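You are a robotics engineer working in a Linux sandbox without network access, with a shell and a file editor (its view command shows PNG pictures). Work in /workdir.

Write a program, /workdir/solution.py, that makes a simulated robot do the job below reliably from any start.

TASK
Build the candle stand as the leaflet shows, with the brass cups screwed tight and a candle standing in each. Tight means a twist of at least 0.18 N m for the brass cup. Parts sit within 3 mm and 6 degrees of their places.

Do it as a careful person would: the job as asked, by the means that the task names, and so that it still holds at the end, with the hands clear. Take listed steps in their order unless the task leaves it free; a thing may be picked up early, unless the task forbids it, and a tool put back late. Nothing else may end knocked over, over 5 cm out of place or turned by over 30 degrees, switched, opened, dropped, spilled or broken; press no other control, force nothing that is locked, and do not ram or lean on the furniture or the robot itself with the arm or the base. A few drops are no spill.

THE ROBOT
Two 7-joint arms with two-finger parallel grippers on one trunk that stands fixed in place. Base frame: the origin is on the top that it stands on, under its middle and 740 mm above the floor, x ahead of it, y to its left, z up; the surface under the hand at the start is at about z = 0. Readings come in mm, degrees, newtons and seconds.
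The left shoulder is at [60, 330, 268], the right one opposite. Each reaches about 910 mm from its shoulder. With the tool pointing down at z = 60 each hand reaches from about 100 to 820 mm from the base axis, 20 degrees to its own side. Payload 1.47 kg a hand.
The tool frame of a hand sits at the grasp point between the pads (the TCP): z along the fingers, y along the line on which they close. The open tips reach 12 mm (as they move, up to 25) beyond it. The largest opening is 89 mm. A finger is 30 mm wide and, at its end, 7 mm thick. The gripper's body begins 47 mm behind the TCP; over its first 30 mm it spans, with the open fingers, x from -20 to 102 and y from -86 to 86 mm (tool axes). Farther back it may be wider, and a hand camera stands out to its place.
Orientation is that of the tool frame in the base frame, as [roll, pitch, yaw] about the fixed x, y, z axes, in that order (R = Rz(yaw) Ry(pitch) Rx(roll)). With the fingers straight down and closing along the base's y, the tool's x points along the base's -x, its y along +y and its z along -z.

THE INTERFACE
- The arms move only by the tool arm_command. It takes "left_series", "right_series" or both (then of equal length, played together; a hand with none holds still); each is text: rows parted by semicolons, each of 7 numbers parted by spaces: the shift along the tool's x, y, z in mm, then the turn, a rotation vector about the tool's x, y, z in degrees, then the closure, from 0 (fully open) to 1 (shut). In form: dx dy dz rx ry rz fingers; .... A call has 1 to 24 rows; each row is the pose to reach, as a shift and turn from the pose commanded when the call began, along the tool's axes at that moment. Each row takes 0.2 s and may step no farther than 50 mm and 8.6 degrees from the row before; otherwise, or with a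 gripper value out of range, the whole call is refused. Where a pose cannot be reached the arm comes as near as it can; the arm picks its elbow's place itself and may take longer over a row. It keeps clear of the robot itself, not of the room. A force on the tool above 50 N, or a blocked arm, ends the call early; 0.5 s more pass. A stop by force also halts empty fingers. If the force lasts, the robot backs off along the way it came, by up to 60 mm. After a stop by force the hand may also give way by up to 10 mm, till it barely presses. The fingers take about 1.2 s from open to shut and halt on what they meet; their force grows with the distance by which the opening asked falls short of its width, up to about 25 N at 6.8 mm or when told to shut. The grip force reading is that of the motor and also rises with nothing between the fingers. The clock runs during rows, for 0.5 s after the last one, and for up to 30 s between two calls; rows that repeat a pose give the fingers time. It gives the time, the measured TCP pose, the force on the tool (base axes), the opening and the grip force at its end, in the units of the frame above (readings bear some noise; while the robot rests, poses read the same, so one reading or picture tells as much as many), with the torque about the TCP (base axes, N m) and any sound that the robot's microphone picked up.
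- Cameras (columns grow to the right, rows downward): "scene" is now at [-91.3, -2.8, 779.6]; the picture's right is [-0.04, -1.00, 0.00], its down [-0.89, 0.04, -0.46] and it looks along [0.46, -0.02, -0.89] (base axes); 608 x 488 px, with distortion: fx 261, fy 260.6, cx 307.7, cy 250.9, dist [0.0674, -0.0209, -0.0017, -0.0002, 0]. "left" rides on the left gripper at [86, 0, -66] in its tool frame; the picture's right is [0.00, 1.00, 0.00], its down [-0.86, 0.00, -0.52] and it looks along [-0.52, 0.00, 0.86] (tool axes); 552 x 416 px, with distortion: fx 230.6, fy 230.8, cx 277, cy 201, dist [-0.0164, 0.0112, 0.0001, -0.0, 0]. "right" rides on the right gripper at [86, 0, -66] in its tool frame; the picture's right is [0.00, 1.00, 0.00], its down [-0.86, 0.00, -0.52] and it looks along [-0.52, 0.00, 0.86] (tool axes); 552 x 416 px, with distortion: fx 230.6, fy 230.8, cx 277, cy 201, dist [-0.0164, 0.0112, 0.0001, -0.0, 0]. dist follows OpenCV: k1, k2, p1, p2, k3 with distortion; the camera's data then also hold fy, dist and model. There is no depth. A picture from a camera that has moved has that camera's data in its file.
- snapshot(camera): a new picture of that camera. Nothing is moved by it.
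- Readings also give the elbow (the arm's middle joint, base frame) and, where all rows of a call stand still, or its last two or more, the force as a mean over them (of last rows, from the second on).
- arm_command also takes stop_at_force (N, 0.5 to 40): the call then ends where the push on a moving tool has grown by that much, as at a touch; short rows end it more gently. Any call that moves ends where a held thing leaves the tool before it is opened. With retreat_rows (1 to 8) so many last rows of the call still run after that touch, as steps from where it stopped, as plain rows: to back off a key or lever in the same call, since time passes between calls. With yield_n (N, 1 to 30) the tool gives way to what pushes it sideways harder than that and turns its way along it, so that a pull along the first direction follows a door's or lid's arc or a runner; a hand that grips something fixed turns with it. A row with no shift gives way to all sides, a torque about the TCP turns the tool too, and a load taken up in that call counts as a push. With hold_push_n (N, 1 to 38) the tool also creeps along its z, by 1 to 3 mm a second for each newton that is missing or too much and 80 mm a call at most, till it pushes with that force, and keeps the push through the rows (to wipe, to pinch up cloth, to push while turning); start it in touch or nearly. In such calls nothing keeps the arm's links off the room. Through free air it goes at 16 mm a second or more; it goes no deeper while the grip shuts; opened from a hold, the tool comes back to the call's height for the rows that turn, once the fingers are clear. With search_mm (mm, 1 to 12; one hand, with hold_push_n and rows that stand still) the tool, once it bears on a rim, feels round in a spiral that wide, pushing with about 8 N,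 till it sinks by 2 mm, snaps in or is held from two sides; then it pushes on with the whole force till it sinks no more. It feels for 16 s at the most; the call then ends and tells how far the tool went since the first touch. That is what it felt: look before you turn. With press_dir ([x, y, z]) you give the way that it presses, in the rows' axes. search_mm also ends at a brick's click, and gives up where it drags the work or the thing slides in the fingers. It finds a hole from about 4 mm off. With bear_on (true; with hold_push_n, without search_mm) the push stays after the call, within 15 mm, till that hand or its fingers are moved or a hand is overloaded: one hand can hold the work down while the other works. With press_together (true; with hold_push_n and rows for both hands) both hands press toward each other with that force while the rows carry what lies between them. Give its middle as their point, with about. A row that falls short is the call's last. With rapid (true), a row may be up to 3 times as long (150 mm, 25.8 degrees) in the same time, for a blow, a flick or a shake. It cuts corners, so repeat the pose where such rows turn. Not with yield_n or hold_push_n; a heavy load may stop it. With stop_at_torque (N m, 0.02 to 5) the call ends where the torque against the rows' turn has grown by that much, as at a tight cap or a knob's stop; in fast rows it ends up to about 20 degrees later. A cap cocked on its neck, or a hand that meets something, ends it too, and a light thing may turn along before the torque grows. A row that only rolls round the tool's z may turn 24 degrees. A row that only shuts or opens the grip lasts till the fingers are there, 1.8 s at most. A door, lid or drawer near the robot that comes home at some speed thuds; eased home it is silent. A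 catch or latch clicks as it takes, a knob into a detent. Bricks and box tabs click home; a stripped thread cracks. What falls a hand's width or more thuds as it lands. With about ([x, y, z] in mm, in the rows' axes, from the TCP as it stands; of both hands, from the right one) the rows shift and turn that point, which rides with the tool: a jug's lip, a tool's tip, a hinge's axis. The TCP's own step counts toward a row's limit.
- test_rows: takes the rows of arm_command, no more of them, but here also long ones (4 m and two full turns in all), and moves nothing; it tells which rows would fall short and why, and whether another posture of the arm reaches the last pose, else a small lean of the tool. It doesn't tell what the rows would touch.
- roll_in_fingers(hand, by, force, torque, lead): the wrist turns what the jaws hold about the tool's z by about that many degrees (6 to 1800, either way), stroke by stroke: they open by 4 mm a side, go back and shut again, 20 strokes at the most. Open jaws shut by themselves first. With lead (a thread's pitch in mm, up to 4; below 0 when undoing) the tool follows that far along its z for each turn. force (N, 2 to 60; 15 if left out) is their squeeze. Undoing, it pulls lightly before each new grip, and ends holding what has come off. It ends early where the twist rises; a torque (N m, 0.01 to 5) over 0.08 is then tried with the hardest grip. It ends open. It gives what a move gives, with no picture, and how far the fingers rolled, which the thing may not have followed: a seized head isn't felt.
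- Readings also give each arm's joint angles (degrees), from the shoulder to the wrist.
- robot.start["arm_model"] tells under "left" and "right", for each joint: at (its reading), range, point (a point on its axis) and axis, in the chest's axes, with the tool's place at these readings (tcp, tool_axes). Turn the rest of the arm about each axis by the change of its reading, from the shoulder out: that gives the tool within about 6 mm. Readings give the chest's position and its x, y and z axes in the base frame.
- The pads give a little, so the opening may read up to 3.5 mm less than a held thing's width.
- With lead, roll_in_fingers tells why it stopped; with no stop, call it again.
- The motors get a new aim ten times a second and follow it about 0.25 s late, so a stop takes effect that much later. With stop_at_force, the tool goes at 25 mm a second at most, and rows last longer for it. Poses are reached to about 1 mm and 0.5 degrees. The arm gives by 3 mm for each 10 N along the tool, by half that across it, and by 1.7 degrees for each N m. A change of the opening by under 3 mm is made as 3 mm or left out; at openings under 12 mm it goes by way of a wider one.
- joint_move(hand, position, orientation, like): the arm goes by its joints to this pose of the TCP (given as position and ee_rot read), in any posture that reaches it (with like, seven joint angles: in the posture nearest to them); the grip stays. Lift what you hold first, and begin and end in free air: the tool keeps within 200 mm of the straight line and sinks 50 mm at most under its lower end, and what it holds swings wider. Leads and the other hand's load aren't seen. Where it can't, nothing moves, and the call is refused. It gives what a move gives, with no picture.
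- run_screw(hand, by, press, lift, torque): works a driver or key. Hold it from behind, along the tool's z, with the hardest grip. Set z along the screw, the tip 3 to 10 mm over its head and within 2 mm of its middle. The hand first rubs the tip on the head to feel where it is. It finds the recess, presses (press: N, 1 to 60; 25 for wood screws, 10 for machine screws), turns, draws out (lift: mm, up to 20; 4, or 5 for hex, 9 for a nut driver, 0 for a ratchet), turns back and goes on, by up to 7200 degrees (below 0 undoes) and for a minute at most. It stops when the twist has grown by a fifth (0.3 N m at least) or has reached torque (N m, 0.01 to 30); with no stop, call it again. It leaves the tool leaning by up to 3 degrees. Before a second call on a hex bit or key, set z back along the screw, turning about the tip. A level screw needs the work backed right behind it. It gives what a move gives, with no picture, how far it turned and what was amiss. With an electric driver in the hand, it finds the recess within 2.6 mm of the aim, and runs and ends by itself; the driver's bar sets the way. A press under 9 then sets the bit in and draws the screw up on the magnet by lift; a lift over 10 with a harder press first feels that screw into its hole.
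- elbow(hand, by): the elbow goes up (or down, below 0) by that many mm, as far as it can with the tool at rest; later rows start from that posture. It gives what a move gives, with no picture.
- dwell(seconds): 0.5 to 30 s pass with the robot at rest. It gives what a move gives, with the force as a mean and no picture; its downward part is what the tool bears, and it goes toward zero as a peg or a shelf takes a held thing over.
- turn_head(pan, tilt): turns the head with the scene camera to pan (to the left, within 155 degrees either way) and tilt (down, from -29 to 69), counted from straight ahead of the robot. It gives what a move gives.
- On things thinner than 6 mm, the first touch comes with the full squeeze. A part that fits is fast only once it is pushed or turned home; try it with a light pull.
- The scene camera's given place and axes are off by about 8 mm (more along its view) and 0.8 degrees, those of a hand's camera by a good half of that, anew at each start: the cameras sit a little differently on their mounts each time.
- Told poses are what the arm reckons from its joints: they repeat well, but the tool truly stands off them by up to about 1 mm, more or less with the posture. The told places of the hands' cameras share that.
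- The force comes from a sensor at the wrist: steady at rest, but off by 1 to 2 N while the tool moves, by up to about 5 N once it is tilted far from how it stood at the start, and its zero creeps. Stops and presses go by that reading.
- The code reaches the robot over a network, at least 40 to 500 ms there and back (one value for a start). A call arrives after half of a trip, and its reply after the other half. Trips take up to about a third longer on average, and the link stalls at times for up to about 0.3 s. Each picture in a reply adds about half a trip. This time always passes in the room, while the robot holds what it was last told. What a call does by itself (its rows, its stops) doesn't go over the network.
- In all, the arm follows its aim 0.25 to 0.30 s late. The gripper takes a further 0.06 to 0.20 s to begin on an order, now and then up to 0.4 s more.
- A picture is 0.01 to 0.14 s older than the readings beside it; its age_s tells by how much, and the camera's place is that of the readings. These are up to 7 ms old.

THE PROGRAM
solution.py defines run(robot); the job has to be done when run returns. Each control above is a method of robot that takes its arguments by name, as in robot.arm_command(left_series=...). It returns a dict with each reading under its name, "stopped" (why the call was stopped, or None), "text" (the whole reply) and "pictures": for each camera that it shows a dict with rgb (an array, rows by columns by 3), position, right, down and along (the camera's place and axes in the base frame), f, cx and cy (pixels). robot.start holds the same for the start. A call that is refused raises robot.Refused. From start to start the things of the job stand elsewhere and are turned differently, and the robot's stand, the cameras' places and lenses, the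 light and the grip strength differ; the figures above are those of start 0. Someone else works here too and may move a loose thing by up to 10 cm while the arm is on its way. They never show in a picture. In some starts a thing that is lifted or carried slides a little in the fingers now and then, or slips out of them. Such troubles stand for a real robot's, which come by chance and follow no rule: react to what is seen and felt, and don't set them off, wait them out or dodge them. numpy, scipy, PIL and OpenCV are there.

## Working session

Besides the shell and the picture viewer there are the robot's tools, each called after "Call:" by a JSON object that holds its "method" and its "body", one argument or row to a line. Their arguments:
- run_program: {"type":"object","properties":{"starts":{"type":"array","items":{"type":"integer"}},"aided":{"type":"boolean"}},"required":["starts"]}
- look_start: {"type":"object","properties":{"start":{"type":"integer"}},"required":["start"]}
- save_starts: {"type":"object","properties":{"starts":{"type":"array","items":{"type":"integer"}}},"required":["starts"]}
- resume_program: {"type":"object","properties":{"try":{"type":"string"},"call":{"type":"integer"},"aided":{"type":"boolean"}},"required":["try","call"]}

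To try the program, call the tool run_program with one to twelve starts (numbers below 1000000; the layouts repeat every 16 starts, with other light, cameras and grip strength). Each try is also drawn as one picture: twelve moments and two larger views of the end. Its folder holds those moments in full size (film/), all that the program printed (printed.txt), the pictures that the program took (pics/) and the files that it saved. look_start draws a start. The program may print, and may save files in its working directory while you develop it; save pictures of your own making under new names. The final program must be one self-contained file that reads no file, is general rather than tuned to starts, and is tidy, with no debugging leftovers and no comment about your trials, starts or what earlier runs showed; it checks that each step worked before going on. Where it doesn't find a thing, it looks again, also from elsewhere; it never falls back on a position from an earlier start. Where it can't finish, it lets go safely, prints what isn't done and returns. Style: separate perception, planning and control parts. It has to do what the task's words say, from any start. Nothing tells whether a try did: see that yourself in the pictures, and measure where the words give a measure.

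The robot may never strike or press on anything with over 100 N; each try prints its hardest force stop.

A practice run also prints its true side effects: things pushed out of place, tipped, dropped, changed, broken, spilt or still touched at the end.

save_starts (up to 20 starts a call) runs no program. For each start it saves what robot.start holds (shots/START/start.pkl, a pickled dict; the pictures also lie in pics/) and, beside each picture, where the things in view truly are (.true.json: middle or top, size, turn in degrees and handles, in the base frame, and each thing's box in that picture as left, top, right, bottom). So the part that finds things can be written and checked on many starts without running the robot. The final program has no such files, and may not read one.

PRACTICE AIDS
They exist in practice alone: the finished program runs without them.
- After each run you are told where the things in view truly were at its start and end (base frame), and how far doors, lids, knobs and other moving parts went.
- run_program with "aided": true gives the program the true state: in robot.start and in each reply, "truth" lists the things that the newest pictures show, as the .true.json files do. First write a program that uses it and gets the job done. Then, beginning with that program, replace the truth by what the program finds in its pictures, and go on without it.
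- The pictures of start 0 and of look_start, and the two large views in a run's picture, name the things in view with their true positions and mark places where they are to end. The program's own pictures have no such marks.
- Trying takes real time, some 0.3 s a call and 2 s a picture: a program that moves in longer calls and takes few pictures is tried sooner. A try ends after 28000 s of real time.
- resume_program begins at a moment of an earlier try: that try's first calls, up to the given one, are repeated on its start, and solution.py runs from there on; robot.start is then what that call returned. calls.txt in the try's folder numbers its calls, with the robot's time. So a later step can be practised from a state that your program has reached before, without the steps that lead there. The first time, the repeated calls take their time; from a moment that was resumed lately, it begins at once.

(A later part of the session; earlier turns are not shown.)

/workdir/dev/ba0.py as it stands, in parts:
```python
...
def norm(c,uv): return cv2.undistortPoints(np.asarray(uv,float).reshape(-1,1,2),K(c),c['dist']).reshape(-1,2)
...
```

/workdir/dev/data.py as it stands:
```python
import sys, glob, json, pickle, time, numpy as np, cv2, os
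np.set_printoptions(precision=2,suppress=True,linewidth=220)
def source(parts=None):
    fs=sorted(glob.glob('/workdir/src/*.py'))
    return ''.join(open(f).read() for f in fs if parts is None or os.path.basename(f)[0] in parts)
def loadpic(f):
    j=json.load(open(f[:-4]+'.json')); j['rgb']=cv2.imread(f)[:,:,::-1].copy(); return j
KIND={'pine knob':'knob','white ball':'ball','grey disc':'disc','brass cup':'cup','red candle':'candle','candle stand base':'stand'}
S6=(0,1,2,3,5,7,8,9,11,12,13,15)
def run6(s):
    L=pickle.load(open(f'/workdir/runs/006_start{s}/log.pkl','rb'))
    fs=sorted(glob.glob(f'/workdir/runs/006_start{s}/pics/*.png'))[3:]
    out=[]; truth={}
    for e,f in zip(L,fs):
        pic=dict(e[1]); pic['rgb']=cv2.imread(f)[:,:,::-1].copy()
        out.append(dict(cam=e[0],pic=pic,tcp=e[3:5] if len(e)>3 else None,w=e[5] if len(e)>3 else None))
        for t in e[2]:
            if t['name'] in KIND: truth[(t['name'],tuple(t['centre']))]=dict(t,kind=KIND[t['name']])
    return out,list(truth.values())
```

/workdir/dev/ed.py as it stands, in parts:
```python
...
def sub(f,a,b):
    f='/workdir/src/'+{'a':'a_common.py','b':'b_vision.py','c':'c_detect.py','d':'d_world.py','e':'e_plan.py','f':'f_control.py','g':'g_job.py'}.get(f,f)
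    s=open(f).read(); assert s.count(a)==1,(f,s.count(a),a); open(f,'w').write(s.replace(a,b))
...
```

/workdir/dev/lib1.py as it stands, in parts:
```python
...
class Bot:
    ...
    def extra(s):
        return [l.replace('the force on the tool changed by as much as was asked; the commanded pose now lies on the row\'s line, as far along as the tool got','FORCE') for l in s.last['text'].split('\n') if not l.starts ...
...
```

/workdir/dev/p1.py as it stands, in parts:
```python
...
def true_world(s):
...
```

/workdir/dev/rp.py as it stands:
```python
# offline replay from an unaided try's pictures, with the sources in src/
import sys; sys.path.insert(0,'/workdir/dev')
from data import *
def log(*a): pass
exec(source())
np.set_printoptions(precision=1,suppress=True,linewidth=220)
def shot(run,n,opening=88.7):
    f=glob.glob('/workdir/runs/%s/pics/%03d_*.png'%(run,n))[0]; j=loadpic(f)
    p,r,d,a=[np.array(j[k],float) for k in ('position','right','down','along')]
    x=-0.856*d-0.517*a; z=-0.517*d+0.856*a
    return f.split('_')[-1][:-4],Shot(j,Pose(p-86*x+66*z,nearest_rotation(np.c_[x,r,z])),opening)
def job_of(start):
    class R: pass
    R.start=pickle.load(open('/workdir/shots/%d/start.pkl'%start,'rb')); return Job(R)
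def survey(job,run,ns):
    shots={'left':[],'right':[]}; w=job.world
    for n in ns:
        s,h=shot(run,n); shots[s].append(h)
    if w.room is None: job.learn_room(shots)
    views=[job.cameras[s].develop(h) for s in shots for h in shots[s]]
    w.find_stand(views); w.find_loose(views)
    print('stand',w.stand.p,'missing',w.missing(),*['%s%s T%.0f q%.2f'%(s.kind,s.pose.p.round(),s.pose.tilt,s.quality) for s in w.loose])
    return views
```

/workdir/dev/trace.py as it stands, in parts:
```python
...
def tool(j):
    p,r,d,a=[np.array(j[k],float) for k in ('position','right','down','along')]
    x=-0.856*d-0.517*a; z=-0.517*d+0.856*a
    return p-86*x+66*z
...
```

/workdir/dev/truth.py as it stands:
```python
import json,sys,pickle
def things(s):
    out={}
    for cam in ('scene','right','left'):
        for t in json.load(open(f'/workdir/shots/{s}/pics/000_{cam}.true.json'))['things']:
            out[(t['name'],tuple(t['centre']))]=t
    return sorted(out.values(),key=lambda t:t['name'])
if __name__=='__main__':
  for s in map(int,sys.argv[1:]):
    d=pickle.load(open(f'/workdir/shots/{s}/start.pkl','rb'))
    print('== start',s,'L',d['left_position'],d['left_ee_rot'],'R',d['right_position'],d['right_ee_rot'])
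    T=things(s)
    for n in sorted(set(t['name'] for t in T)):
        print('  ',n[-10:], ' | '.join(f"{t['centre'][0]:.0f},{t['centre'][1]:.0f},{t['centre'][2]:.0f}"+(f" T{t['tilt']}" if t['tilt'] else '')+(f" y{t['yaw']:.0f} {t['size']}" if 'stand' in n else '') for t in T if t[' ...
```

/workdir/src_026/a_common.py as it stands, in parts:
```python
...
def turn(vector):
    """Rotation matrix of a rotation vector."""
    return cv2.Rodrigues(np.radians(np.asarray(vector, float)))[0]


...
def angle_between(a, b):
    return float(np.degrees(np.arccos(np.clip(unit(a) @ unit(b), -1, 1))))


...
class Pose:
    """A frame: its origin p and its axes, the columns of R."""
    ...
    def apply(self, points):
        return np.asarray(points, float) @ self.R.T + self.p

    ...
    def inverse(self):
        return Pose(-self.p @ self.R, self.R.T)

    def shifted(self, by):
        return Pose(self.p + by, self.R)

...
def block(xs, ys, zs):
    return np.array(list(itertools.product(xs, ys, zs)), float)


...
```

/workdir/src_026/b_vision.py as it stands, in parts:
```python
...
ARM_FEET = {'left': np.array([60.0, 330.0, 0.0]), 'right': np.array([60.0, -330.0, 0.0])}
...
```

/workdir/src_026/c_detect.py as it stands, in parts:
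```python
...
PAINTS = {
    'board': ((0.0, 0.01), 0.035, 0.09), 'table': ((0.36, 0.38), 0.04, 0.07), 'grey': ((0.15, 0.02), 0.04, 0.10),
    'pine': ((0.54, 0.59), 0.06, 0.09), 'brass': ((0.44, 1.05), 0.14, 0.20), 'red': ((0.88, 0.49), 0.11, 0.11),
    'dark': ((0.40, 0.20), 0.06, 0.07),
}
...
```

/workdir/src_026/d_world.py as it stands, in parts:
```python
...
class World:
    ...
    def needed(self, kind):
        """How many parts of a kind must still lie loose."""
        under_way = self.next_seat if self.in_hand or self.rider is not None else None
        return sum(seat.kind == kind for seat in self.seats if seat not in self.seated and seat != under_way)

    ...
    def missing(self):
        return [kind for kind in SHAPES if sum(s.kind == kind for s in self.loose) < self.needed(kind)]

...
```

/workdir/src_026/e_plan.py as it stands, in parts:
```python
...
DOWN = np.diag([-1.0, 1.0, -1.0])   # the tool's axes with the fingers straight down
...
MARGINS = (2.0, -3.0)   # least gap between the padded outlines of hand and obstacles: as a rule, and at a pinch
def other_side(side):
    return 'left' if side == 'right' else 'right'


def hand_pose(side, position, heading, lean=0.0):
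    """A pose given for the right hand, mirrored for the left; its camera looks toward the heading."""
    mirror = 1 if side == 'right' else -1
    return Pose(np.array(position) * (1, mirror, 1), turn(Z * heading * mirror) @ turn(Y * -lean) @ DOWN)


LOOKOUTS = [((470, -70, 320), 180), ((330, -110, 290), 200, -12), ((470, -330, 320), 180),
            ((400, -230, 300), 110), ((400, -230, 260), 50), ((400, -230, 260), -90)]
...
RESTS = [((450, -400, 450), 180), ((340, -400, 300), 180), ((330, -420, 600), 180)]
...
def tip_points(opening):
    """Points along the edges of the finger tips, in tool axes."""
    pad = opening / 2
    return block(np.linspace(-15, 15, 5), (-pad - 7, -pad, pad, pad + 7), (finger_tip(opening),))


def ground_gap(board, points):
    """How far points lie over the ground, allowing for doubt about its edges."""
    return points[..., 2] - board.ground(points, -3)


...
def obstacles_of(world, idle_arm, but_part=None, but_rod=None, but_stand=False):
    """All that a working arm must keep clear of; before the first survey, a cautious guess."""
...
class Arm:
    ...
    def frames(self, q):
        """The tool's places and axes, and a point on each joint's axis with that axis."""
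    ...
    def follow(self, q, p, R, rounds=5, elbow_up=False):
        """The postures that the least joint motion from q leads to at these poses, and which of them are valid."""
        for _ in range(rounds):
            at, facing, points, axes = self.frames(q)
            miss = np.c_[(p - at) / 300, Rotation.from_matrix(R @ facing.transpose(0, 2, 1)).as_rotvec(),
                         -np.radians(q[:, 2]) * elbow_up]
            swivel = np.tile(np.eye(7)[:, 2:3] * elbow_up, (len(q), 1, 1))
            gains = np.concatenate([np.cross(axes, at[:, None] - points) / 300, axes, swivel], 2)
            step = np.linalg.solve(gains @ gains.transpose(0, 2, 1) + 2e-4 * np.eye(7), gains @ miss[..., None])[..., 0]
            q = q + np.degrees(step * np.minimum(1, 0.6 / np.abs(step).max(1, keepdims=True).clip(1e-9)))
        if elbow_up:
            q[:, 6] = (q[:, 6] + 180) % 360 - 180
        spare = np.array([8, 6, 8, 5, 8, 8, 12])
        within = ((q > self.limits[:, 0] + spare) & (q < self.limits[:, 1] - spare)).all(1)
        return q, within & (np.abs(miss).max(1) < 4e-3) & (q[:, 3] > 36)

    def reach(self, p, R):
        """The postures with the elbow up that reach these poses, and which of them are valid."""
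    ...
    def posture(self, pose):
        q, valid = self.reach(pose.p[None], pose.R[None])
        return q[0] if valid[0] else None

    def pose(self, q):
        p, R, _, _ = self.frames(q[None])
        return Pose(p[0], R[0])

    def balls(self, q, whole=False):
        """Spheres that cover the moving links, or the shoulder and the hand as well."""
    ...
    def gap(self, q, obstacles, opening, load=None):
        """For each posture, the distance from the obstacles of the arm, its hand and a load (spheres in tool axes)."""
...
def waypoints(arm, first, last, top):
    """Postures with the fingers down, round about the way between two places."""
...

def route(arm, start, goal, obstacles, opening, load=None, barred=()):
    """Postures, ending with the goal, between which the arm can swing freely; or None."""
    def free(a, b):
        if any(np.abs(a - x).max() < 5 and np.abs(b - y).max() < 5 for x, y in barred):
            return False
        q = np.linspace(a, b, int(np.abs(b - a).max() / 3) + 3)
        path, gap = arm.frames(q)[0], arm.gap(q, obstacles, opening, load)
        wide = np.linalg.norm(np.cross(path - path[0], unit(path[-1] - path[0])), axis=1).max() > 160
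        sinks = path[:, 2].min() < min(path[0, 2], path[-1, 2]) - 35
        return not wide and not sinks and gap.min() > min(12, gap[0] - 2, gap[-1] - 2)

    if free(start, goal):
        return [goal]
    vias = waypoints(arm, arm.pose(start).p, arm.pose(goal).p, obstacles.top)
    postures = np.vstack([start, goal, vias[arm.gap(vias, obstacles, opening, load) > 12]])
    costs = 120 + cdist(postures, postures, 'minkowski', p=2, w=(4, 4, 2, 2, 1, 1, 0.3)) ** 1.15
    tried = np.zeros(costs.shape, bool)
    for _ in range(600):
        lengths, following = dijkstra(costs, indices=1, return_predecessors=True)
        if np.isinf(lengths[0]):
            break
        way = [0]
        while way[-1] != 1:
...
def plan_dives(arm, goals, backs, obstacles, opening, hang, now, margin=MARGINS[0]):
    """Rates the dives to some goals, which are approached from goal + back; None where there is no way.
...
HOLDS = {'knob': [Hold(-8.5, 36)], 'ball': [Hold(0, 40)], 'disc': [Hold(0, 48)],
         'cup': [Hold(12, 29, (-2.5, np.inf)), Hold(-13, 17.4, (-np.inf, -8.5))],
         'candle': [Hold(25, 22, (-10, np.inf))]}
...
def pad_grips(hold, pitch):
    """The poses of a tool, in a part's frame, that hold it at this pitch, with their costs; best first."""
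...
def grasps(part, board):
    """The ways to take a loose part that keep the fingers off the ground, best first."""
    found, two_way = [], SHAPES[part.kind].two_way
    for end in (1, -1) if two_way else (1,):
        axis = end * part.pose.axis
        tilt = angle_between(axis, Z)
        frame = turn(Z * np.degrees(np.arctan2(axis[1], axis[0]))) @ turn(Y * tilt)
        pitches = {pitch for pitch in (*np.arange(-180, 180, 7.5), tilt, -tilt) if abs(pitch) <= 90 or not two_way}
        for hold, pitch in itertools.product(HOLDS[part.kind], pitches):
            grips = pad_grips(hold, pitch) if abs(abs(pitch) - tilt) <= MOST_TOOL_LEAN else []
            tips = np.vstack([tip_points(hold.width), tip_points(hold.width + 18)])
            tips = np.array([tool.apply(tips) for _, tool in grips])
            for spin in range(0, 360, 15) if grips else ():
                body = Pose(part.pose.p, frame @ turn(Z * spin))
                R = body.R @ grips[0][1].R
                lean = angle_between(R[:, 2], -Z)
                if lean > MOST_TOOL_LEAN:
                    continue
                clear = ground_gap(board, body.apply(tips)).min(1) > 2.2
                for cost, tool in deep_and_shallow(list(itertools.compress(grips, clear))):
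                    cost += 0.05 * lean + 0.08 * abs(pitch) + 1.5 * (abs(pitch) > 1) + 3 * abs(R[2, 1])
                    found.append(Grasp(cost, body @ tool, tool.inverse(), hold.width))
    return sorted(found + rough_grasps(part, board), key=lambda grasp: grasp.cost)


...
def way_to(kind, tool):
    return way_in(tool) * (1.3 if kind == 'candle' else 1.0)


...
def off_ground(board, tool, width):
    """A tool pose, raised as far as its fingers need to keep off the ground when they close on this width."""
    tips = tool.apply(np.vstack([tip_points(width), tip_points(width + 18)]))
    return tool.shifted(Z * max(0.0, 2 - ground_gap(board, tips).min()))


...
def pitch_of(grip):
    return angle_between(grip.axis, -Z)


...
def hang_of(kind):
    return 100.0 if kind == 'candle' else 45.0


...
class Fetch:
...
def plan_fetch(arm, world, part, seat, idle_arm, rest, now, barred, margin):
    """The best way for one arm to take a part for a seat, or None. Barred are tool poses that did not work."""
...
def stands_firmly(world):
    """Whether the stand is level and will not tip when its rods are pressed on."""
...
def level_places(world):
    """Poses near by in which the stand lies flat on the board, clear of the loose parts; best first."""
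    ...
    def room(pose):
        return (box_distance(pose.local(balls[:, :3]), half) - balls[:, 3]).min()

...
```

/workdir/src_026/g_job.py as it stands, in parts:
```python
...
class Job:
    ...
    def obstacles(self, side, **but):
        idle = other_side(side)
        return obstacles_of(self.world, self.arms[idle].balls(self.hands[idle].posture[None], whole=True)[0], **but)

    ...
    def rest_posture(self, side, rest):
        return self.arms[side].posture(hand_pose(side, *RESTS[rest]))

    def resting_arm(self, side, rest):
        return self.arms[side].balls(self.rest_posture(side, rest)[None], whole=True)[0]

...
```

```bash
cd /workdir; ls shots | wc -l; ls shots | sort -n | tr '\n' ' '; cat > dev/z2.py <<'EOF'
from rp import *
np.set_printoptions(precision=0,suppress=True,linewidth=220)
fs=sorted(glob.glob('/workdir/shots/*/start.pkl'),key=lambda f:int(f.split('/')[-2]))
for f in fs:
    s=int(f.split('/')[-2]); job=job_of(s); out=[]
    for side in ('left','right'):
        q=job.hands[side].posture
        if abs(q[2])>45 or abs(q[4])>40 or q[1]>50:
            out.append('%s p%s q%s e%s'%(side[0],job.hands[side].pose.p,q,np.array(job.link.readings[side+'_elbow'])))
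    if out: print(s,*out)
print(job.arms['left'].limits.T, job.arms['right'].limits.T)
EOF
cd dev; python3 z2.py
```

```text
98
0 1 2 3 4 5 6 7 8 9 10 11 12 13 14 15 217 218 1000 1001 1002 1003 1004 1005 1006 1007 1008 1009 1010 1011 1012 1013 1014 1015 1016 1017 1018 1019 1020 1021 1022 1023 1024 1025 1026 1027 1028 1029 1030 1031 1032 1033 1034 1035 1036 1037 1038 1039 1040 1041 1042 1043 1044 1045 1046 1047 1048 1049 1050 1051 1052 1053 1054 1055 1056 1057 1058 1059 1060 1061 1062 1063 1064 1065 1066 1067 1068 1069 1070 1071 1072 1073 1074 1075 1076 1077 1078 1079 1 l p[413. 333. 360.] q[  77.  -48.  -48.  116.  -34.   99. -146.] e[ 56. 526. 492.]
4 r p[ 411. -300.  366.] q[  79.  -45.  -47.  115.  -31.   98. -143.] e[  62. -514.  502.]
5 r p[ 442. -139.  292.] q[  83.  -17.  -50.  117.  -13.   74. -142.] e[  94. -386.  558.]
6 l p[451. 286. 264.] q[  66.  -27.  -50.  127.  -21.   72. -155.] e[ 54. 440. 545.]
9 l p[463. 242. 320.] q[  69.  -21.  -48.  115.  -16.   80. -154.] e[ 71. 410. 555.]
218 l p[521. 342. 272.] q[  72.   62. -111.  108.   56.   99.  136.] e[183. 107. 423.]
1001 l p[497. 317. 270.] q[  76.  -21.  -66.  118.  -20.   73. -162.] e[ 86. 425. 549.] r p[ 431. -168.  259.] q[  83.  -23.  -52.  125.  -19.   71. -140.] e[  90. -420.  550.]
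1004 l p[493. 410. 296.] q[-82. -19.  63. 113.  17.  76. 155.] e[ 97. 252. 553.]
1006 r p[ 438. -150.  270.] q[  83.  -19.  -51.  122.  -16.   71. -141.] e[  93. -399.  556.]
1008 l p[400. 354. 292.] q[  62.  -46.  -47.  130.  -32.   86. -152.] e[  6. 513. 496.]
1010 l p[440. 145. 290.] q[  80.  -17.  -48.  118.  -13.   74. -143.] e[ 89. 387. 559.] r p[ 428. -244.  276.] q[  90.  -46.  -57.  126.  -38.   85. -133.] e[ 105. -522.  491.]
1016 r p[ 436. -224.  350.] q[  96.  -41.  -55.  112.  -33.   94. -134.] e[ 121. -495.  508.]
1018 l p[480. 273. 258.] q[  78.  -24.  -62.  122.  -22.   71. -154.] e[ 87. 432. 546.]
1021 r p[ 413. -209.  288.] q[  79.  -34.  -48.  126.  -25.   79. -138.] e[  73. -468.  532.]
1022 l p[397. 238. 293.] q[  81.  -44.  -48.  129.  -31.   85. -135.] e[ 70. 510. 505.]
1023 r p[ 428. -175.  284.] q[  82.  -26.  -50.  123.  -20.   75. -140.] e[  87. -431.  547.]
1024 l p[434. 331. 288.] q[  63.  -35.  -50.  126.  -27.   80. -156.] e[ 32. 475. 527.]
1026 r p[ 412. -213.  288.] q[  79.  -34.  -48.  127.  -25.   79. -138.] e[  71. -471.  530.]
1027 r p[ 435. -159.  272.] q[  83.  -21.  -51.  122.  -17.   72. -141.] e[  92. -410.  553.]
1028 r p[ 404. -225.  302.] q[  78.  -37.  -46.  126.  -26.   83. -138.] e[  65. -483.  524.]
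1030 l p[488. 366. 274.] q[-60. -15.  50. 119.  12.  71. 165.] e[ 74. 274. 560.]
1032 r p[ 411. -212.  295.] q[  80.  -35.  -48.  126.  -25.   80. -138.] e[  73. -472.  529.]
1034 l p[512. 338. 261.] q[  74.   63. -112.  111.   57.   98.  136.] e[175.  99. 417.]
1035 r p[ 442. -212.  310.] q[  92.  -36.  -57.  118.  -29.   84. -137.] e[ 108. -476.  523.]
1036 l p[378. 267. 296.] q[  78.  -51.  -46.  131.  -34.   90. -134.] e[ 56. 537. 481.]
1037 r p[ 419. -199.  273.] q[  80.  -31.  -50.  127.  -24.   76. -138.] e[  79. -456.  537.]
1038 r p[ 431. -169.  266.] q[  83.  -24.  -51.  124.  -19.   72. -140.] e[  89. -423.  549.]
1043 r p[ 436. -156.  262.] q[  83.  -20.  -52.  123.  -17.   70. -141.] e[  93. -406.  554.]
1044 r p[ 415. -205.  310.] q[  80.  -33.  -47.  122.  -24.   82. -138.] e[  76. -463.  534.]
1048 r p[ 419. -197.  275.] q[  80.  -31.  -49.  126.  -24.   76. -139.] e[  79. -455.  538.]
1049 l p[378. 266. 295.] q[  78.  -51.  -46.  131.  -34.   89. -134.] e[ 56. 537. 481.]
1050 l p[464. 260. 261.] q[  78.  -27.  -58.  124.  -24.   73. -150.] e[ 81. 445. 542.] r p[ 431. -169.  259.] q[  83.  -24.  -52.  125.  -19.   71. -140.] e[  90. -422.  550.]
1052 l p[385. 257. 307.] q[  80.  -49.  -46.  128.  -33.   90. -134.] e[ 64. 529. 489.]
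1053 r p[ 430. -172.  283.] q[  82.  -25.  -50.  122.  -19.   75. -140.] e[  88. -426.  548.]
1054 l p[412. 212. 260.] q[  82.  -36.  -52.  130.  -29.   76. -136.] e[ 81. 481. 523.]
1058 l p[426. 183. 293.] q[  80.  -27.  -48.  122.  -20.   77. -140.] e[ 81. 435. 546.]
1061 r p[ 423. -189.  281.] q[  81.  -29.  -50.  125.  -22.   76. -139.] e[  82. -447.  541.]
1064 r p[ 398. -237.  285.] q[  76.  -40.  -46.  130.  -28.   81. -138.] e[  58. -495.  516.]
1066 l p[421. 193. 270.] q[  78.  -28.  -48.  127.  -21.   74. -140.] e[ 75. 443. 543.]
1071 r p[ 436. -157.  292.] q[  83.  -21.  -50.  119.  -17.   75. -141.] e[  91. -409.  553.]
1073 l p[475. 421. 304.] q[-111.  -57.   63.  111.   49.   99.  127.] e[186. 130. 449.]
[[-175. -116. -175.   -3. -175.  -95. -175.]
 [ 175.  118.  175.  181.  175.  178.  175.]] [[-175. -116. -175.   -3. -175.  -95. -175.]
 [ 175.  118.  175.  181.  175.  178.  175.]]
```

```bash
cd /workdir; cat dev/ed.py; python3 - <<'EOF'
import re
f='/workdir/src/e_plan.py'; s=open(f).read()
s=s.replace('''def route(arm, start, goal, obstacles, opening, load=None, barred=()):
''','''def blends(arm, start, goal):
    """Postures part way from one to another, bent so that the tool is on or over the straight line between them."""
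    shares, _, lifts = block(np.arange(0, 1, 0.2), (0,), (0, 80, 160)).T
    first, last = arm.pose(start).p, arm.pose(goal).p
    q = start + np.outer(shares, goal - start)
    q, valid = arm.follow(q, first + np.outer(shares, last - first) + np.outer(lifts, Z), arm.frames(q)[1], rounds=8)
    return q[valid]


def route(arm, start, goal, obstacles, opening, load=None, barred=()):
''')
s=s.replace('''    vias = waypoints(arm, arm.pose(start).p, arm.pose(goal).p, obstacles.top)
''','''    vias = np.vstack([waypoints(arm, arm.pose(start).p, arm.pose(goal).p, obstacles.top), blends(arm, start, goal)])
''')
open(f,'w').write(s)
EOF
cat > dev/z3.py <<'EOF'
from rp import *
np.set_printoptions(precision=0,suppress=True,linewidth=220)
fs=sorted(glob.glob('/workdir/shots/*/start.pkl'),key=lambda f:int(f.split('/')[-2]))
import collections
cnt=collections.Counter()
for f in fs:
    s=int(f.split('/')[-2]); job=job_of(s); out=[]
    order=sorted(job.hands,key=lambda side: np.linalg.norm(job.hands[side].pose.p-ARM_FEET[side]))
    side=order[0]; t0=time.time()
    way=route(job.arms[side],job.hands[side].posture,job.rest_posture(side,0),job.obstacles(side),88.7)
    o=order[1]; arm=job.arms[o]; ob=obstacles_of(job.world,job.resting_arm(side,0))
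    pose=hand_pose(o,*LOOKOUTS[0]); way2=route(arm,job.hands[o].posture,arm.posture(pose),ob,88.7)
    cnt[(way and len(way),way2 and len(way2))]+=1
    if not way or not way2 or len(way)>2 or len(way2)>2 or s in(218,1034,1073):
        print(s,side,job.hands[side].posture,way and [(job.arms[side].pose(q).p,q) for q in way],'\n     ',o,job.hands[o].posture,way2 and [(arm.pose(q).p,q) for q in way2],'%.1f'%(time.time()-t0))
print(cnt)
EOF
cd dev; python3 z3.py
```

```text
import re
def sub(f,a,b):
    f='/workdir/src/'+{'a':'a_common.py','b':'b_vision.py','c':'c_detect.py','d':'d_world.py','e':'e_plan.py','f':'f_control.py','g':'g_job.py'}.get(f,f)
    s=open(f).read(); assert s.count(a)==1,(f,s.count(a),a); open(f,'w').write(s.replace(a,b))
def redef(f,name,new):
    """replace a top-level def/class or a method (name like '    def foo') up to the next def of the same or lower indent"""
    f='/workdir/src/'+{'a':'a_common.py','b':'b_vision.py','c':'c_detect.py','d':'d_world.py','e':'e_plan.py','f':'f_control.py','g':'g_job.py'}[f]
    L=open(f).read().split('\n'); ind=len(name)-len(name.lstrip())
    i,=[k for k,l in enumerate(L) if l.startswith(name+'(') or l.startswith(name+':')]
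    j=i+1
    while j<len(L) and (not L[j].strip() or len(L[j])-len(L[j].lstrip())>ind): j+=1
    while not L[j-1].strip(): j-=1
    L[i:j]=new.strip('\n').split('\n') if new else []
    if not new:
        while i<len(L) and not L[i].strip(): del L[i]
    open(f,'w').write('\n'.join(L))
218 right [  36.   -6.   -6.  115.   -1.   72. -150.] [(array([ 450., -400.,  450.]), array([-10., -11.,   0.,  92.,   0.,  99., -10.]))] 
      left [  72.   62. -111.  108.   56.   99.  136.] [(array([501., 233., 291.]), array([ 56.,  32., -69.,  82.,  31., 113., 106.])), (array([470.,  70., 320.]), array([ 32.,   1.,  -0., 101.,   0.,  78.,  32.]))] 0.1
1034 right [  44.  -14.   -6.  121.   -2.   73. -141.] [(array([ 450., -400.,  450.]), array([-10., -11.,   0.,  92.,   0.,  99., -10.]))] 
      left [  74.   63. -112.  111.   57.   98.  136.] [(array([495., 231., 284.]), array([ 57.,  33., -69.,  83.,  31., 113., 106.])), (array([470.,  70., 320.]), array([ 32.,   1.,  -0., 101.,   0.,  78.,  32.]))] 0.1
1073 left [-111.  -57.   63.  111.   49.   99.  127.] [(array([450., 400., 450.]), array([-10., -11.,   0.,  92.,  -0.,  99., -10.]))] 
      right [   7.   11.   28.   84.   -5.   86. -145.] [(array([470., -70., 320.]), array([ 32.,   1.,  -0., 100.,  -0.,  78.,  32.]))] 0.0
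Counter({(1, 1): 96, (1, 2): 2})
```

```bash
cd /workdir/dev; cat > z4.py <<'EOF'
from rp import *
np.set_printoptions(precision=0,suppress=True,linewidth=220)
import collections
rng=np.random.default_rng(1); job=job_of(218); cnt=collections.Counter()
for side in ('left',):
    arm=job.arms[side]; ob=obstacles_of(job.world,job.resting_arm(other_side(side),0)); N=900
    p=np.c_[rng.uniform(260,530,N),rng.uniform(100,680,N),rng.uniform(250,380,N)]
    q=rng.uniform(arm.limits[:,0]*0.8,arm.limits[:,1]*0.8,(N,7))
    q,valid=arm.follow(q,p,np.tile(DOWN,(N,1,1)),rounds=40)
    q=q[valid]; q=q[arm.gap(q,ob,88.7)>5][:150]; print(len(q))
    for x in q:
        t0=time.time(); way=route(arm,x,job.rest_posture(side,0),ob,88.7); flip=abs(x[4])>100 or x[5]<0
        cnt[flip,way and len(way)]+=1
        if not way: print(x,arm.pose(x).p,'elbow',arm.balls(x[None])[0,2,:3],'%.1f'%(time.time()-t0))
print(cnt)
EOF
python3 z4.py
```

```text
150
Counter({(np.False_, 1): 70, (np.False_, 2): 58, (np.True_, 2): 16, (np.False_, 3): 6})
```

```bash
cd /workdir/dev; grep -n "ARM_FEET =" ../src/*.py; cat > z5.py <<'EOF'
from p1 import *
import collections, copy
np.set_printoptions(precision=0,suppress=True,linewidth=220)
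rng=np.random.default_rng(0)
def choose(w,arms,restq,part,seat):
    idle=lambda h,k: arms[other_side(h)].balls(restq[other_side(h),k][None],True)[0]
    for margin,k in itertools.product(MARGINS,range(len(RESTS))):
        P=[p for p in (plan_fetch(arms[h],w,part,seat,idle(h,k),k,restq[h,0],[],margin) for h in arms) if p]
        if P: return min(P,key=lambda f:f.cost)
for s in map(int,sys.argv[2:]):
    w,arms,st=true_world(s)
    restq={(h,k):arms[h].posture(hand_pose(h,*RESTS[k])) for h in arms for k in range(len(RESTS))}
    if not stands_firmly(w):
        pl=level_places(w)
        if pl: w.stand=pl[0]
    for part in list(w.loose):
        d=min(np.linalg.norm((part.pose.p-f)[:2]) for f in [*ARM_FEET.values(),np.zeros(3)])
        if d>150: continue
        seat=[x for x in w.seats if x.kind==part.kind][-1]; w.seated=w.seats[:w.seats.index(seat)]
        keep=w.loose; w.loose=[p for p in keep if p is part or (p.kind!=part.kind and w.needed(p.kind))]
        true=part.pose; res=collections.Counter(); t0=time.time()
        for n in range(int(sys.argv[1])):
            part.pose=true.shifted(rng.normal(0,1,3)*(1.5,1.5,0.4))
            f=choose(w,arms,restq,part,seat)
            if not f: res['NONE']+=1; continue
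            before=part.pose; part.pose=true.shifted(rng.normal(0,1,3)*(0.8,0.8,0.3))
            goal=off_ground(w.ground,part.pose@before.inverse()@f.grasp.tool,f.grasp.width)
            idle=arms[other_side(f.side)].balls(restq[other_side(f.side),f.rest][None],True)[0]
            ok=plan_dives(arms[f.side],[goal],way_to(part.kind,goal),obstacles_of(w,idle,but_part=part),f.grasp.opening,hang_of(part.kind),f.dive.posture,f.margin-2)[0]
            q4=arms[f.side].posture(f.grasp.tool)
            res['%s m%.0f r%d lean%.0f pitch%.0f%s%s'%(f.side[0],f.margin,f.rest,angle_between(f.grasp.tool.axis,-Z),pitch_of(f.grasp.grip),' rough'*f.grasp.rough,'' if ok else ' BLOCKED')]+=1
        print(s,part.kind,true.p,'T%.0f'%true.tilt,'d%.0f'%d,dict(res),'%.0fs'%(time.time()-t0),flush=True)
        part.pose=true; w.loose=keep
EOF
(python3 z5.py 10 0 1 2 3 4 5 6 7 > /tmp/a.txt 2>&1 & python3 z5.py 10 8 9 10 11 12 13 14 15 > /tmp/b.txt 2>&1; wait); cat /tmp/a.txt /tmp/b.txt
```

```text
../src/b_vision.py:215:ARM_FEET = {'left': np.array([60.0, 330.0, 0.0]), 'right': np.array([60.0, -330.0, 0.0])}
0 ball [112.  86.  19.] T38 d141 {'r m2 r0 lean38 pitch0': 10} 7s
1 knob [-22. 102.  17.] T0 d104 {'l m2 r0 lean0 pitch0': 10} 11s
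2 ball [  95. -244.   18.] T0 d93 {'r m2 r0 lean38 pitch38': 9, 'r m2 r0 lean30 pitch30 BLOCKED': 1} 24s
3 disc [ 205. -354.   17.] T29 d147 {'r m2 r0 lean24 pitch52': 8, 'r m2 r0 lean31 pitch60': 2} 10s
3 knob [100.  43.  17.] T0 d109 {'r m2 r0 lean15 pitch15': 5, 'r m2 r0 lean23 pitch23': 4, 'NONE': 1} 13s
5 disc [144. 210.  10.] T0 d146 {'l m2 r0 lean23 pitch23': 9, 'l m2 r0 lean30 pitch30': 1} 14s
5 knob [199. 319.  21.] T39 d139 {'l m2 r0 lean38 pitch77 rough': 5, 'l m2 r0 lean21 pitch60': 4, 'l m2 r0 lean36 pitch75': 1} 26s
7 disc [103.  22.  10.] T0 d105 {'r m2 r0 lean23 pitch23': 4, 'l m2 r0 lean23 pitch23': 4, 'r m2 r0 lean15 pitch15': 2} 11s
8 disc [173. 268.  19.] T0 d129 {'l m2 r0 lean30 pitch30': 8, 'l m2 r0 lean23 pitch23 BLOCKED': 2} 15s
9 disc [195. 290.  19.] T0 d141 {'l m2 r0 lean23 pitch23': 10} 14s
9 knob [ 43. 233.  17.] T0 d98 {'l m-3 r0 lean38 pitch38': 3, 'r m-3 r0 lean30 pitch30': 2, 'NONE': 4, 'l m2 r0 lean38 pitch38': 1} 45s
9 ball [ 165. -419.   18.] T0 d138 {'r m2 r0 lean22 pitch23': 10} 16s
10 disc [ 93. 211.  10.] T0 d123 {'l m2 r0 lean30 pitch30': 10} 15s
11 knob [ 82. 119.  17.] T0 d145 {'l m2 r0 lean7 pitch7': 3, 'r m2 r0 lean7 pitch7': 7} 9s
11 ball [ 176. -340.   19.] T100 d116 {'r m2 r0 lean38 pitch78 rough': 7, 'r m2 r0 lean43 pitch60 BLOCKED': 1, 'r m2 r0 lean43 pitch60': 2} 17s
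12 knob [151. 251.  17.] T0 d121 {'l m2 r0 lean30 pitch30': 10} 13s
12 ball [ 88. -51.  18.] T0 d102 {'l m2 r0 lean15 pitch15': 10} 14s
13 disc [55. 85. 10.] T0 d101 {'r m2 r0 lean7 pitch7': 10} 12s
14 knob [ 88. 119.  17.] T0 d148 {'l m2 r0 lean7 pitch7': 3, 'r m2 r0 lean0 pitch0': 1, 'r m2 r0 lean7 pitch7': 6} 9s
15 knob [154. 220.  17.] T0 d145 {'l m2 r0 lean22 pitch23': 10} 12s
```

```bash
cd /workdir/dev; python3 - <<'EOF'
from ed import *
sub('e',"clear = ground_gap(board, body.apply(tips)).min(1) > 2.2","clear = ground_gap(board, body.apply(tips)).min(1) > 1.4")
sub('e',"spare = np.array([8, 6, 8, 5, 8, 8, 12])","spare = np.array([8, 6, 8, 3, 8, 8, 12])")
EOF
(python3 z5.py 20 2 3 > /tmp/a.txt 2>&1 & python3 z5.py 20 8 9 11 > /tmp/b.txt 2>&1; wait); cat /tmp/a.txt /tmp/b.txt
```

```text
2 ball [  95. -244.   18.] T0 d93 {'r m2 r0 lean30 pitch30': 17, 'r m2 r0 lean38 pitch38': 3} 49s
3 disc [ 205. -354.   17.] T29 d147 {'r m2 r0 lean24 pitch52': 11, 'r m2 r0 lean31 pitch60': 4, 'r m2 r0 lean18 pitch45': 3, 'r m2 r0 lean18 pitch45 BLOCKED': 2} 24s
3 knob [100.  43.  17.] T0 d109 {'r m2 r0 lean15 pitch15': 16, 'r m2 r0 lean23 pitch23': 4} 22s
8 disc [173. 268.  19.] T0 d129 {'l m2 r0 lean23 pitch23': 20} 30s
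9 disc [195. 290.  19.] T0 d141 {'l m2 r0 lean23 pitch23': 20} 28s
9 knob [ 43. 233.  17.] T0 d98 {'l m2 r0 lean38 pitch38': 7, 'l m-3 r0 lean38 pitch38': 1, 'l m2 r0 lean30 pitch30': 5, 'l m-3 r0 lean30 pitch30': 5, 'NONE': 1, 'l m2 r0 lean30 pitch30 BLOCKED': 1} 64s
9 ball [ 165. -419.   18.] T0 d138 {'r m2 r0 lean22 pitch23': 20} 33s
11 knob [ 82. 119.  17.] T0 d145 {'r m2 r0 lean7 pitch7': 13, 'l m2 r0 lean7 pitch7': 7} 21s
11 ball [ 176. -340.   19.] T100 d116 {'r m2 r0 lean38 pitch78 rough': 14, 'r m2 r0 lean43 pitch60': 4, 'r m2 r0 lean43 pitch60 BLOCKED': 2} 40s
```

```bash
cd /workdir/dev; cat > z6.py <<'EOF'
from p1 import *
np.set_printoptions(precision=0,suppress=True,linewidth=250)
s=int(sys.argv[1]); at=np.array([float(x) for x in sys.argv[2].split(',')]); side=sys.argv[3]
w,arms,st=true_world(s); part=min(w.loose,key=lambda p:np.linalg.norm(p.pose.p[:2]-at))
if not stands_firmly(w): w.stand=level_places(w)[0]
w.loose=[p for p in w.loose if p is part or p.kind!=part.kind]
arm=arms[side]; o=other_side(side); ob=obstacles_of(w,arms[o].balls(arms[o].posture(hand_pose(o,*RESTS[0]))[None],True)[0],but_part=part)
hold=HOLDS[part.kind][0]; heads=np.arange(0,360,7.5)
print('      ',' '.join('%4.0f'%h for h in heads))
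for pitch in np.arange(-52.5,53,3.75):
    tips=np.vstack([tip_points(hold.width),tip_points(hold.width+18)])
    grips=[(c,t) for c,t in pad_grips(hold,pitch) if ground_gap(w.ground,(Pose(part.pose.p)@t).apply(tips)).min()>1.4]
    if not grips: continue
    T=[Pose(part.pose.p,turn(Z*h))@grips[0][1] for h in heads]
    p,R=np.array([t.p for t in T]),np.array([t.R for t in T]); near=p+np.array([way_to(part.kind,t) for t in T])
    hover=np.c_[near[:,:2],np.maximum(near[:,2]+20,ob.top+25+45)]
    q,valid=arm.reach(hover,R); gap=arm.gap(q,ob,54)
    for place in [hover+(near-hover)*k for k in (0.34,0.67,1)]+[near+(p-near)*k for k in (0.4,0.7,1)]:
        q,v=arm.follow(q,place,R); valid&=v; gap=np.minimum(gap,arm.gap(q,ob,54))
    if (gap>-15).any(): print('%6.1f'%pitch,' '.join(('%3.0f%s'%(g,' ' if v else 'x')) if g>-15 else '    ' for g,v in zip(gap,valid)),'%.1f'%grips[0][0],grips[0][1].inverse().p)
EOF
python3 z6.py 9 43,233 left | cut -c1-280; python3 z6.py 9 43,233 right | cut -c1-280
```

```text
          0    8   15   22   30   38   45   52   60   68   75   82   90   98  105  112  120  128  135  142  150  158  165  172  180  188  195  202  210  218  225  232  240  248  255  262  270  278  285  292  300  308  315  322  330  338  345  352
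 -41.2                     -13  -12  -10   -9   -6            -11    3   -1   -5   -8  -11  -13  -15                                                                                                                                                   3.2 [ 4.  0. 13.]
 -37.5                     -14  -13  -11   -9   -7   -3   -3    3    2   -2   -6   -9  -11  -13                                                                                                                                                        3.2 [ 5.  0. 12.]
 -33.8                          -14  -12  -10   -7   -4    1    4    2   -2   -6  -10  -12  -14                                                                                                                                                        3.2 [ 5.  0. 12.]
 -30.0                          -15x -12x -10   -8   -4   -0    4    1   -3   -7  -11x -13x                                                                                                                                                            3.2 [ 6.  0. 12.]
 -26.2                               -13x -11x  -8x  -5x  -0x   3x  -0x  -4x  -8x -11x -14x                                                                                                                                                            3.2 [ 6.  0. 11.]
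 -22.5                                              -14x -13x -13x -13x -15x                                                                                                                                                                           3.2 [ 7.  0. 11.]
  33.8                                                                                                                                                                                                              -14x                               3.2 [-5.  0. 12.]
  37.5                                                                                                                                             -14x -13x                -14x -12x -11x -13x                -14x -13x                               3.2 [-5.  0. 12.]
  41.2                                                                                                                                             -13x -12x -10x  -9x  -7x           -11x  -4x  -6x  -8x  -8x -11x -13x -15x                          3.2 [-4.  0. 13.]
  45.0                                                                                                                                             -12x -11x -10x  -8x                      -5x  -0x  -4x  -8x -10x -12x -14x                          3.2 [-4.  0. 13.]
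  48.8                                                                                                                                        -14x -12x -10x  -9x  -8x                     -13x   1x  -3x  -7x -10x -11x -13x -15x                     3.2 [-4.  0. 14.]
  52.5                                                                                                                                        -12x -11x  -9x  -8x -14x                            2x  -2x  -6x  -9x -11x -12x -14x                     3.2 [-3.  0. 14.]
          0    8   15   22   30   38   45   52   60   68   75   82   90   98  105  112  120  128  135  142  150  158  165  172  180  188  195  202  210  218  225  232  240  248  255  262  270  278  285  292  300  308  315  322  330  338  345  352
 -41.2                                         -12            -11                  -8  -11  -13  -15                                                                                                                                                   3.2 [ 4.  0. 13.]
 -37.5                                          -8   -3   -3    3   -5x            -9  -11  -13                                                                                                                                                        3.2 [ 5.  0. 12.]
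 -33.8                                    -13   -7   -4    1       -11x           -10  -12  -14                                                                                                                                                        3.2 [ 5.  0. 12.]
 -30.0                                    -10   -8   -4   -0    4   -8x           -11  -13                                                                                                                                                             3.2 [ 6.  0. 12.]
 -26.2                               -13  -11   -8   -5   -0    3   -3x -10x  -8  -11  -14                                                                                                                                                             3.2 [ 6.  0. 11.]
 -22.5                               -14  -11   -9   -7   -5   -5x  -6x  -9x -10  -12  -14                                                                                                                                                             3.2 [ 7.  0. 11.]
 -18.8                                         -15  -13  -11  -11x -12x -14x                                                                                                                                                                           2.8 [ 5.  0. 11.]
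 -15.0                                                   -15  -14x                                                                                                                                                                                     2.6 [ 2.  0. 12.]
  41.2                                                                                                                                                                                -14                                                              3.2 [-4.  0. 13.]
  45.0                                                                                                                                                                                                    -13  -13  -13  -14                           3.2 [-4.  0. 13.]
  48.8                                                                                                                                                                                                     -7  -10  -11  -13  -15                      3.2 [-4.  0. 14.]
  52.5                                                                                                                                                                                                     -6   -9  -11  -12  -14                      3.2 [-3.  0. 14.]
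```

```bash
cd /workdir/dev; cat > z7.py <<'EOF'
from p1 import *
np.set_printoptions(precision=1,suppress=True,linewidth=250)
s=int(sys.argv[1]); at=np.array([float(x) for x in sys.argv[2].split(',')]); side=sys.argv[3]
w,arms,st=true_world(s); part=min(w.loose,key=lambda p:np.linalg.norm(p.pose.p[:2]-at))
if not stands_firmly(w): w.stand=level_places(w)[0]
w.loose=[p for p in w.loose if p is part or p.kind!=part.kind]
seat=[x for x in w.seats if x.kind==part.kind][-1]; w.seated=w.seats[:w.seats.index(seat)]
arm=arms[side]; o=other_side(side); idle=arms[o].balls(arms[o].posture(hand_pose(o,*RESTS[0]))[None],True)[0]
true=part.pose; now=arm.posture(hand_pose(side,*RESTS[0]))
for dz in (-0.8,0,0.8):
  for dy in (-4,-2,0,2,4):
    row=[]
    for dx in (-4,-2,0,2,4):
        part.pose=true.shifted(np.array([dx,dy,dz])); r='  --   '
        for m in MARGINS:
            f=plan_fetch(arm,w,part,seat,idle,0,now,[],m)
            if f: r='%2.0f l%2.0f '%(m,angle_between(f.grasp.tool.axis,-Z)); break
        row.append(r)
    print(dz,'%2d'%dy,*row,flush=True)
EOF
(python3 z7.py 9 43,233 left > /tmp/a.txt & python3 z7.py 3 100,43 right > /tmp/b.txt; wait); paste /tmp/a.txt /tmp/b.txt
```

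```text
-0.8 -4  2 l30   2 l30   2 l30   2 l30   2 l30 	-0.8 -4  2 l23   2 l23   2 l23   2 l23   2 l23 
-0.8 -2  2 l30   2 l30   2 l30   2 l30   2 l30 	-0.8 -2  2 l23   2 l23   2 l23   2 l23   2 l23 
-0.8  0  2 l38   2 l38   2 l38   2 l38   2 l38 	-0.8  0  2 l23   2 l23   2 l23   2 l23   2 l15 
-0.8  2 -3 l30  -3 l30  -3 l30  -3 l30  -3 l30 	-0.8  2  2 l23   2 l23   2 l23   2 l15   2 l15 
-0.8  4 -3 l30  -3 l30  -3 l30  -3 l30  -3 l30 	-0.8  4  2 l23   2 l23   2 l15   2 l15   2 l15 
0 -4  2 l30   2 l30   2 l30   2 l30   2 l30 	0 -4  2 l23   2 l15   2 l15   2 l15   2 l15 
0 -2  2 l30   2 l30   2 l30   2 l30   2 l30 	0 -2  2 l15   2 l15   2 l15   2 l15   2 l15 
0  0  2 l38   2 l38   2 l38   2 l38   2 l38 	0  0  2 l15   2 l15   2 l15   2 l15   2 l15 
0  2 -3 l30  -3 l30  -3 l30  -3 l30  -3 l30 	0  2  2 l15   2 l15   2 l15   2 l15   2 l15 
0  4 -3 l30  -3 l38  -3 l38  -3 l38  -3 l38 	0  4  2 l15   2 l15   2 l15   2 l15   2 l15 
0.8 -4  2 l30   2 l30   2 l30   2 l30   2 l30 	0.8 -4  2 l15   2 l15   2 l15   2 l15   2 l15 
0.8 -2  2 l30   2 l30   2 l30   2 l30   2 l30 	0.8 -2  2 l15   2 l15   2 l15   2 l15   2 l15 
0.8  0  2 l30   2 l30   2 l30   2 l30   2 l30 	0.8  0  2 l15   2 l15   2 l15   2 l15   2 l15 
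0.8  2 -3 l30  -3 l30  -3 l30  -3 l30  -3 l30 	0.8  2  2 l15   2 l15   2 l15   2 l15   2 l15 
0.8  4 -3 l30  -3 l30  -3 l30  -3 l30  -3 l30 	0.8  4  2 l15   2 l15   2 l15   2 l15   2 l15 
```

```bash
cd /workdir/dev; cat > z8.py <<'EOF'
from rp import *
import p1, io, contextlib
NEW=list(PAINTS); OLD=[p for k,p in enumerate(NEW) if k not in (4,5)]
runs=sorted(os.path.basename(r) for r in glob.glob('/workdir/runs/02[156]_start*'))[int(sys.argv[1])::2]
for run in runs:
    s=int(run.split('start')[1]); T=p1.true_world(s%16)[0]; out=[]
    for paints in (OLD,NEW):
        PAINTS[:]=paints; job=job_of(0); t0=time.time()
        with contextlib.redirect_stdout(io.StringIO()): survey(job,run,range(3,15))
        w=job.world; err=[]; extra=[]; kq=[]
        for x in w.loose:
            t=min((t for t in T.loose if t.kind==x.kind),key=lambda t:np.linalg.norm(t.pose.p-x.pose.p)); d=np.linalg.norm(t.pose.p-x.pose.p)
            if d>8: extra.append('%s%s q%.2f'%(x.kind,x.pose.p.round(),x.quality))
            else:
                err.append(d)
                if x.kind=='knob': kq.append(x.quality)
                if x.kind!='ball' and abs(min(x.pose.tilt,180-x.pose.tilt)-min(t.pose.tilt,180-t.pose.tilt))>12: extra.append('TILT %s %.0f/%.0f'%(x.kind,x.pose.tilt,t.pose.tilt))
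        out.append('n%d err %.1f/%.1f kq %.2f miss%s leaf %s %s'%(len(err),np.mean(err),max(err),min(kq),w.missing(),np.round(w.room.leaflet).astype(int),extra or ''))
    print(run,*out,sep=' | ',flush=True)
EOF
(python3 z8.py 0 > /tmp/a.txt 2>&1 & python3 z8.py 1 > /tmp/b.txt 2>&1; wait); cat /tmp/a.txt /tmp/b.txt | sort
```

```text
                                                    ~~~~~~^^^^^^^^^^^^^^^^^^^^^
                                                    ~~~~~~^^^^^^^^^^^^^^^^^^^^^
        ~~~~^^^^^^^
        ~~~~^^^^^^^
      ~~~~~~~~~~~~~~~~~~~~~~~~~~~~~~~~~~~~~~~~~~~~~~~~~~~~~^^^
      ~~~~~~~~~~~~~~~~~~~~~~~~~~~~~~~~~~~~~~~~~~~~~~~~~~~~~^^^
    f=glob.glob('/workdir/runs/%s/pics/%03d_*.png'%(run,n))[0]; j=loadpic(f)
    f=glob.glob('/workdir/runs/%s/pics/%03d_*.png'%(run,n))[0]; j=loadpic(f)
    s,h=shot(run,n); shots[s].append(h)
    s,h=shot(run,n); shots[s].append(h)
    with contextlib.redirect_stdout(io.StringIO()): survey(job,run,range(3,15))
    with contextlib.redirect_stdout(io.StringIO()): survey(job,run,range(3,15))
  File "/workdir/dev/rp.py", line 18, in survey
  File "/workdir/dev/rp.py", line 18, in survey
  File "/workdir/dev/rp.py", line 8, in shot
  File "/workdir/dev/rp.py", line 8, in shot
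  File "/workdir/dev/z8.py", line 9, in <module>
  File "/workdir/dev/z8.py", line 9, in <module>
IndexError: list index out of range
IndexError: list index out of range
Traceback (most recent call last):
Traceback (most recent call last):
```

```bash
cd /workdir; ls runs/026_start205/pics | head -40 | tr '\n' ' '; head -30 runs/026_start205/calls.txt | cut -c1-100
```

```text
000_left.json 000_left.png 000_right.json 000_right.png 000_scene.json 000_scene.png 004_right.json 004_right.png 006_right.json 006_right.png 008_right.json 008_right.png 011_right.json 011_right.png 013_right.json 013_right.png 016_right.json 016_right.png 019_left.json 019_left.png 022_left.json 022_left.png 024_left.json 024_left.png 026_left.json 026_left.png 029_left.json 029_left.png 032_left.json 032_left.png 038_right.json 038_right.png 049_right.json 049_right.png 055_left.json 055_left.png 058_left.json 058_left.png 066_left.json 066_left.png 1 3.6 s joint_move
2 7.8 s joint_move
3 7.9 s snapshot
4 9.6 s joint_move
5 9.7 s snapshot
6 11.6 s joint_move
7 11.7 s snapshot
8 14.3 s joint_move
9 14.4 s snapshot
10 16.5 s joint_move
11 16.6 s snapshot
12 21.8 s joint_move
13 21.9 s snapshot
14 24.1 s joint_move
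15 25.9 s joint_move
16 26.0 s snapshot
17 28.0 s joint_move
18 28.1 s snapshot
19 29.9 s joint_move
20 30.0 s snapshot
21 32.6 s joint_move
22 32.7 s snapshot
23 34.8 s joint_move
24 34.9 s snapshot
25 40.1 s joint_move
26 40.2 s snapshot
27 42.3 s joint_move
28 60.2 s joint_move
29 60.3 s test_rows
30 61.9 s arm_command
```

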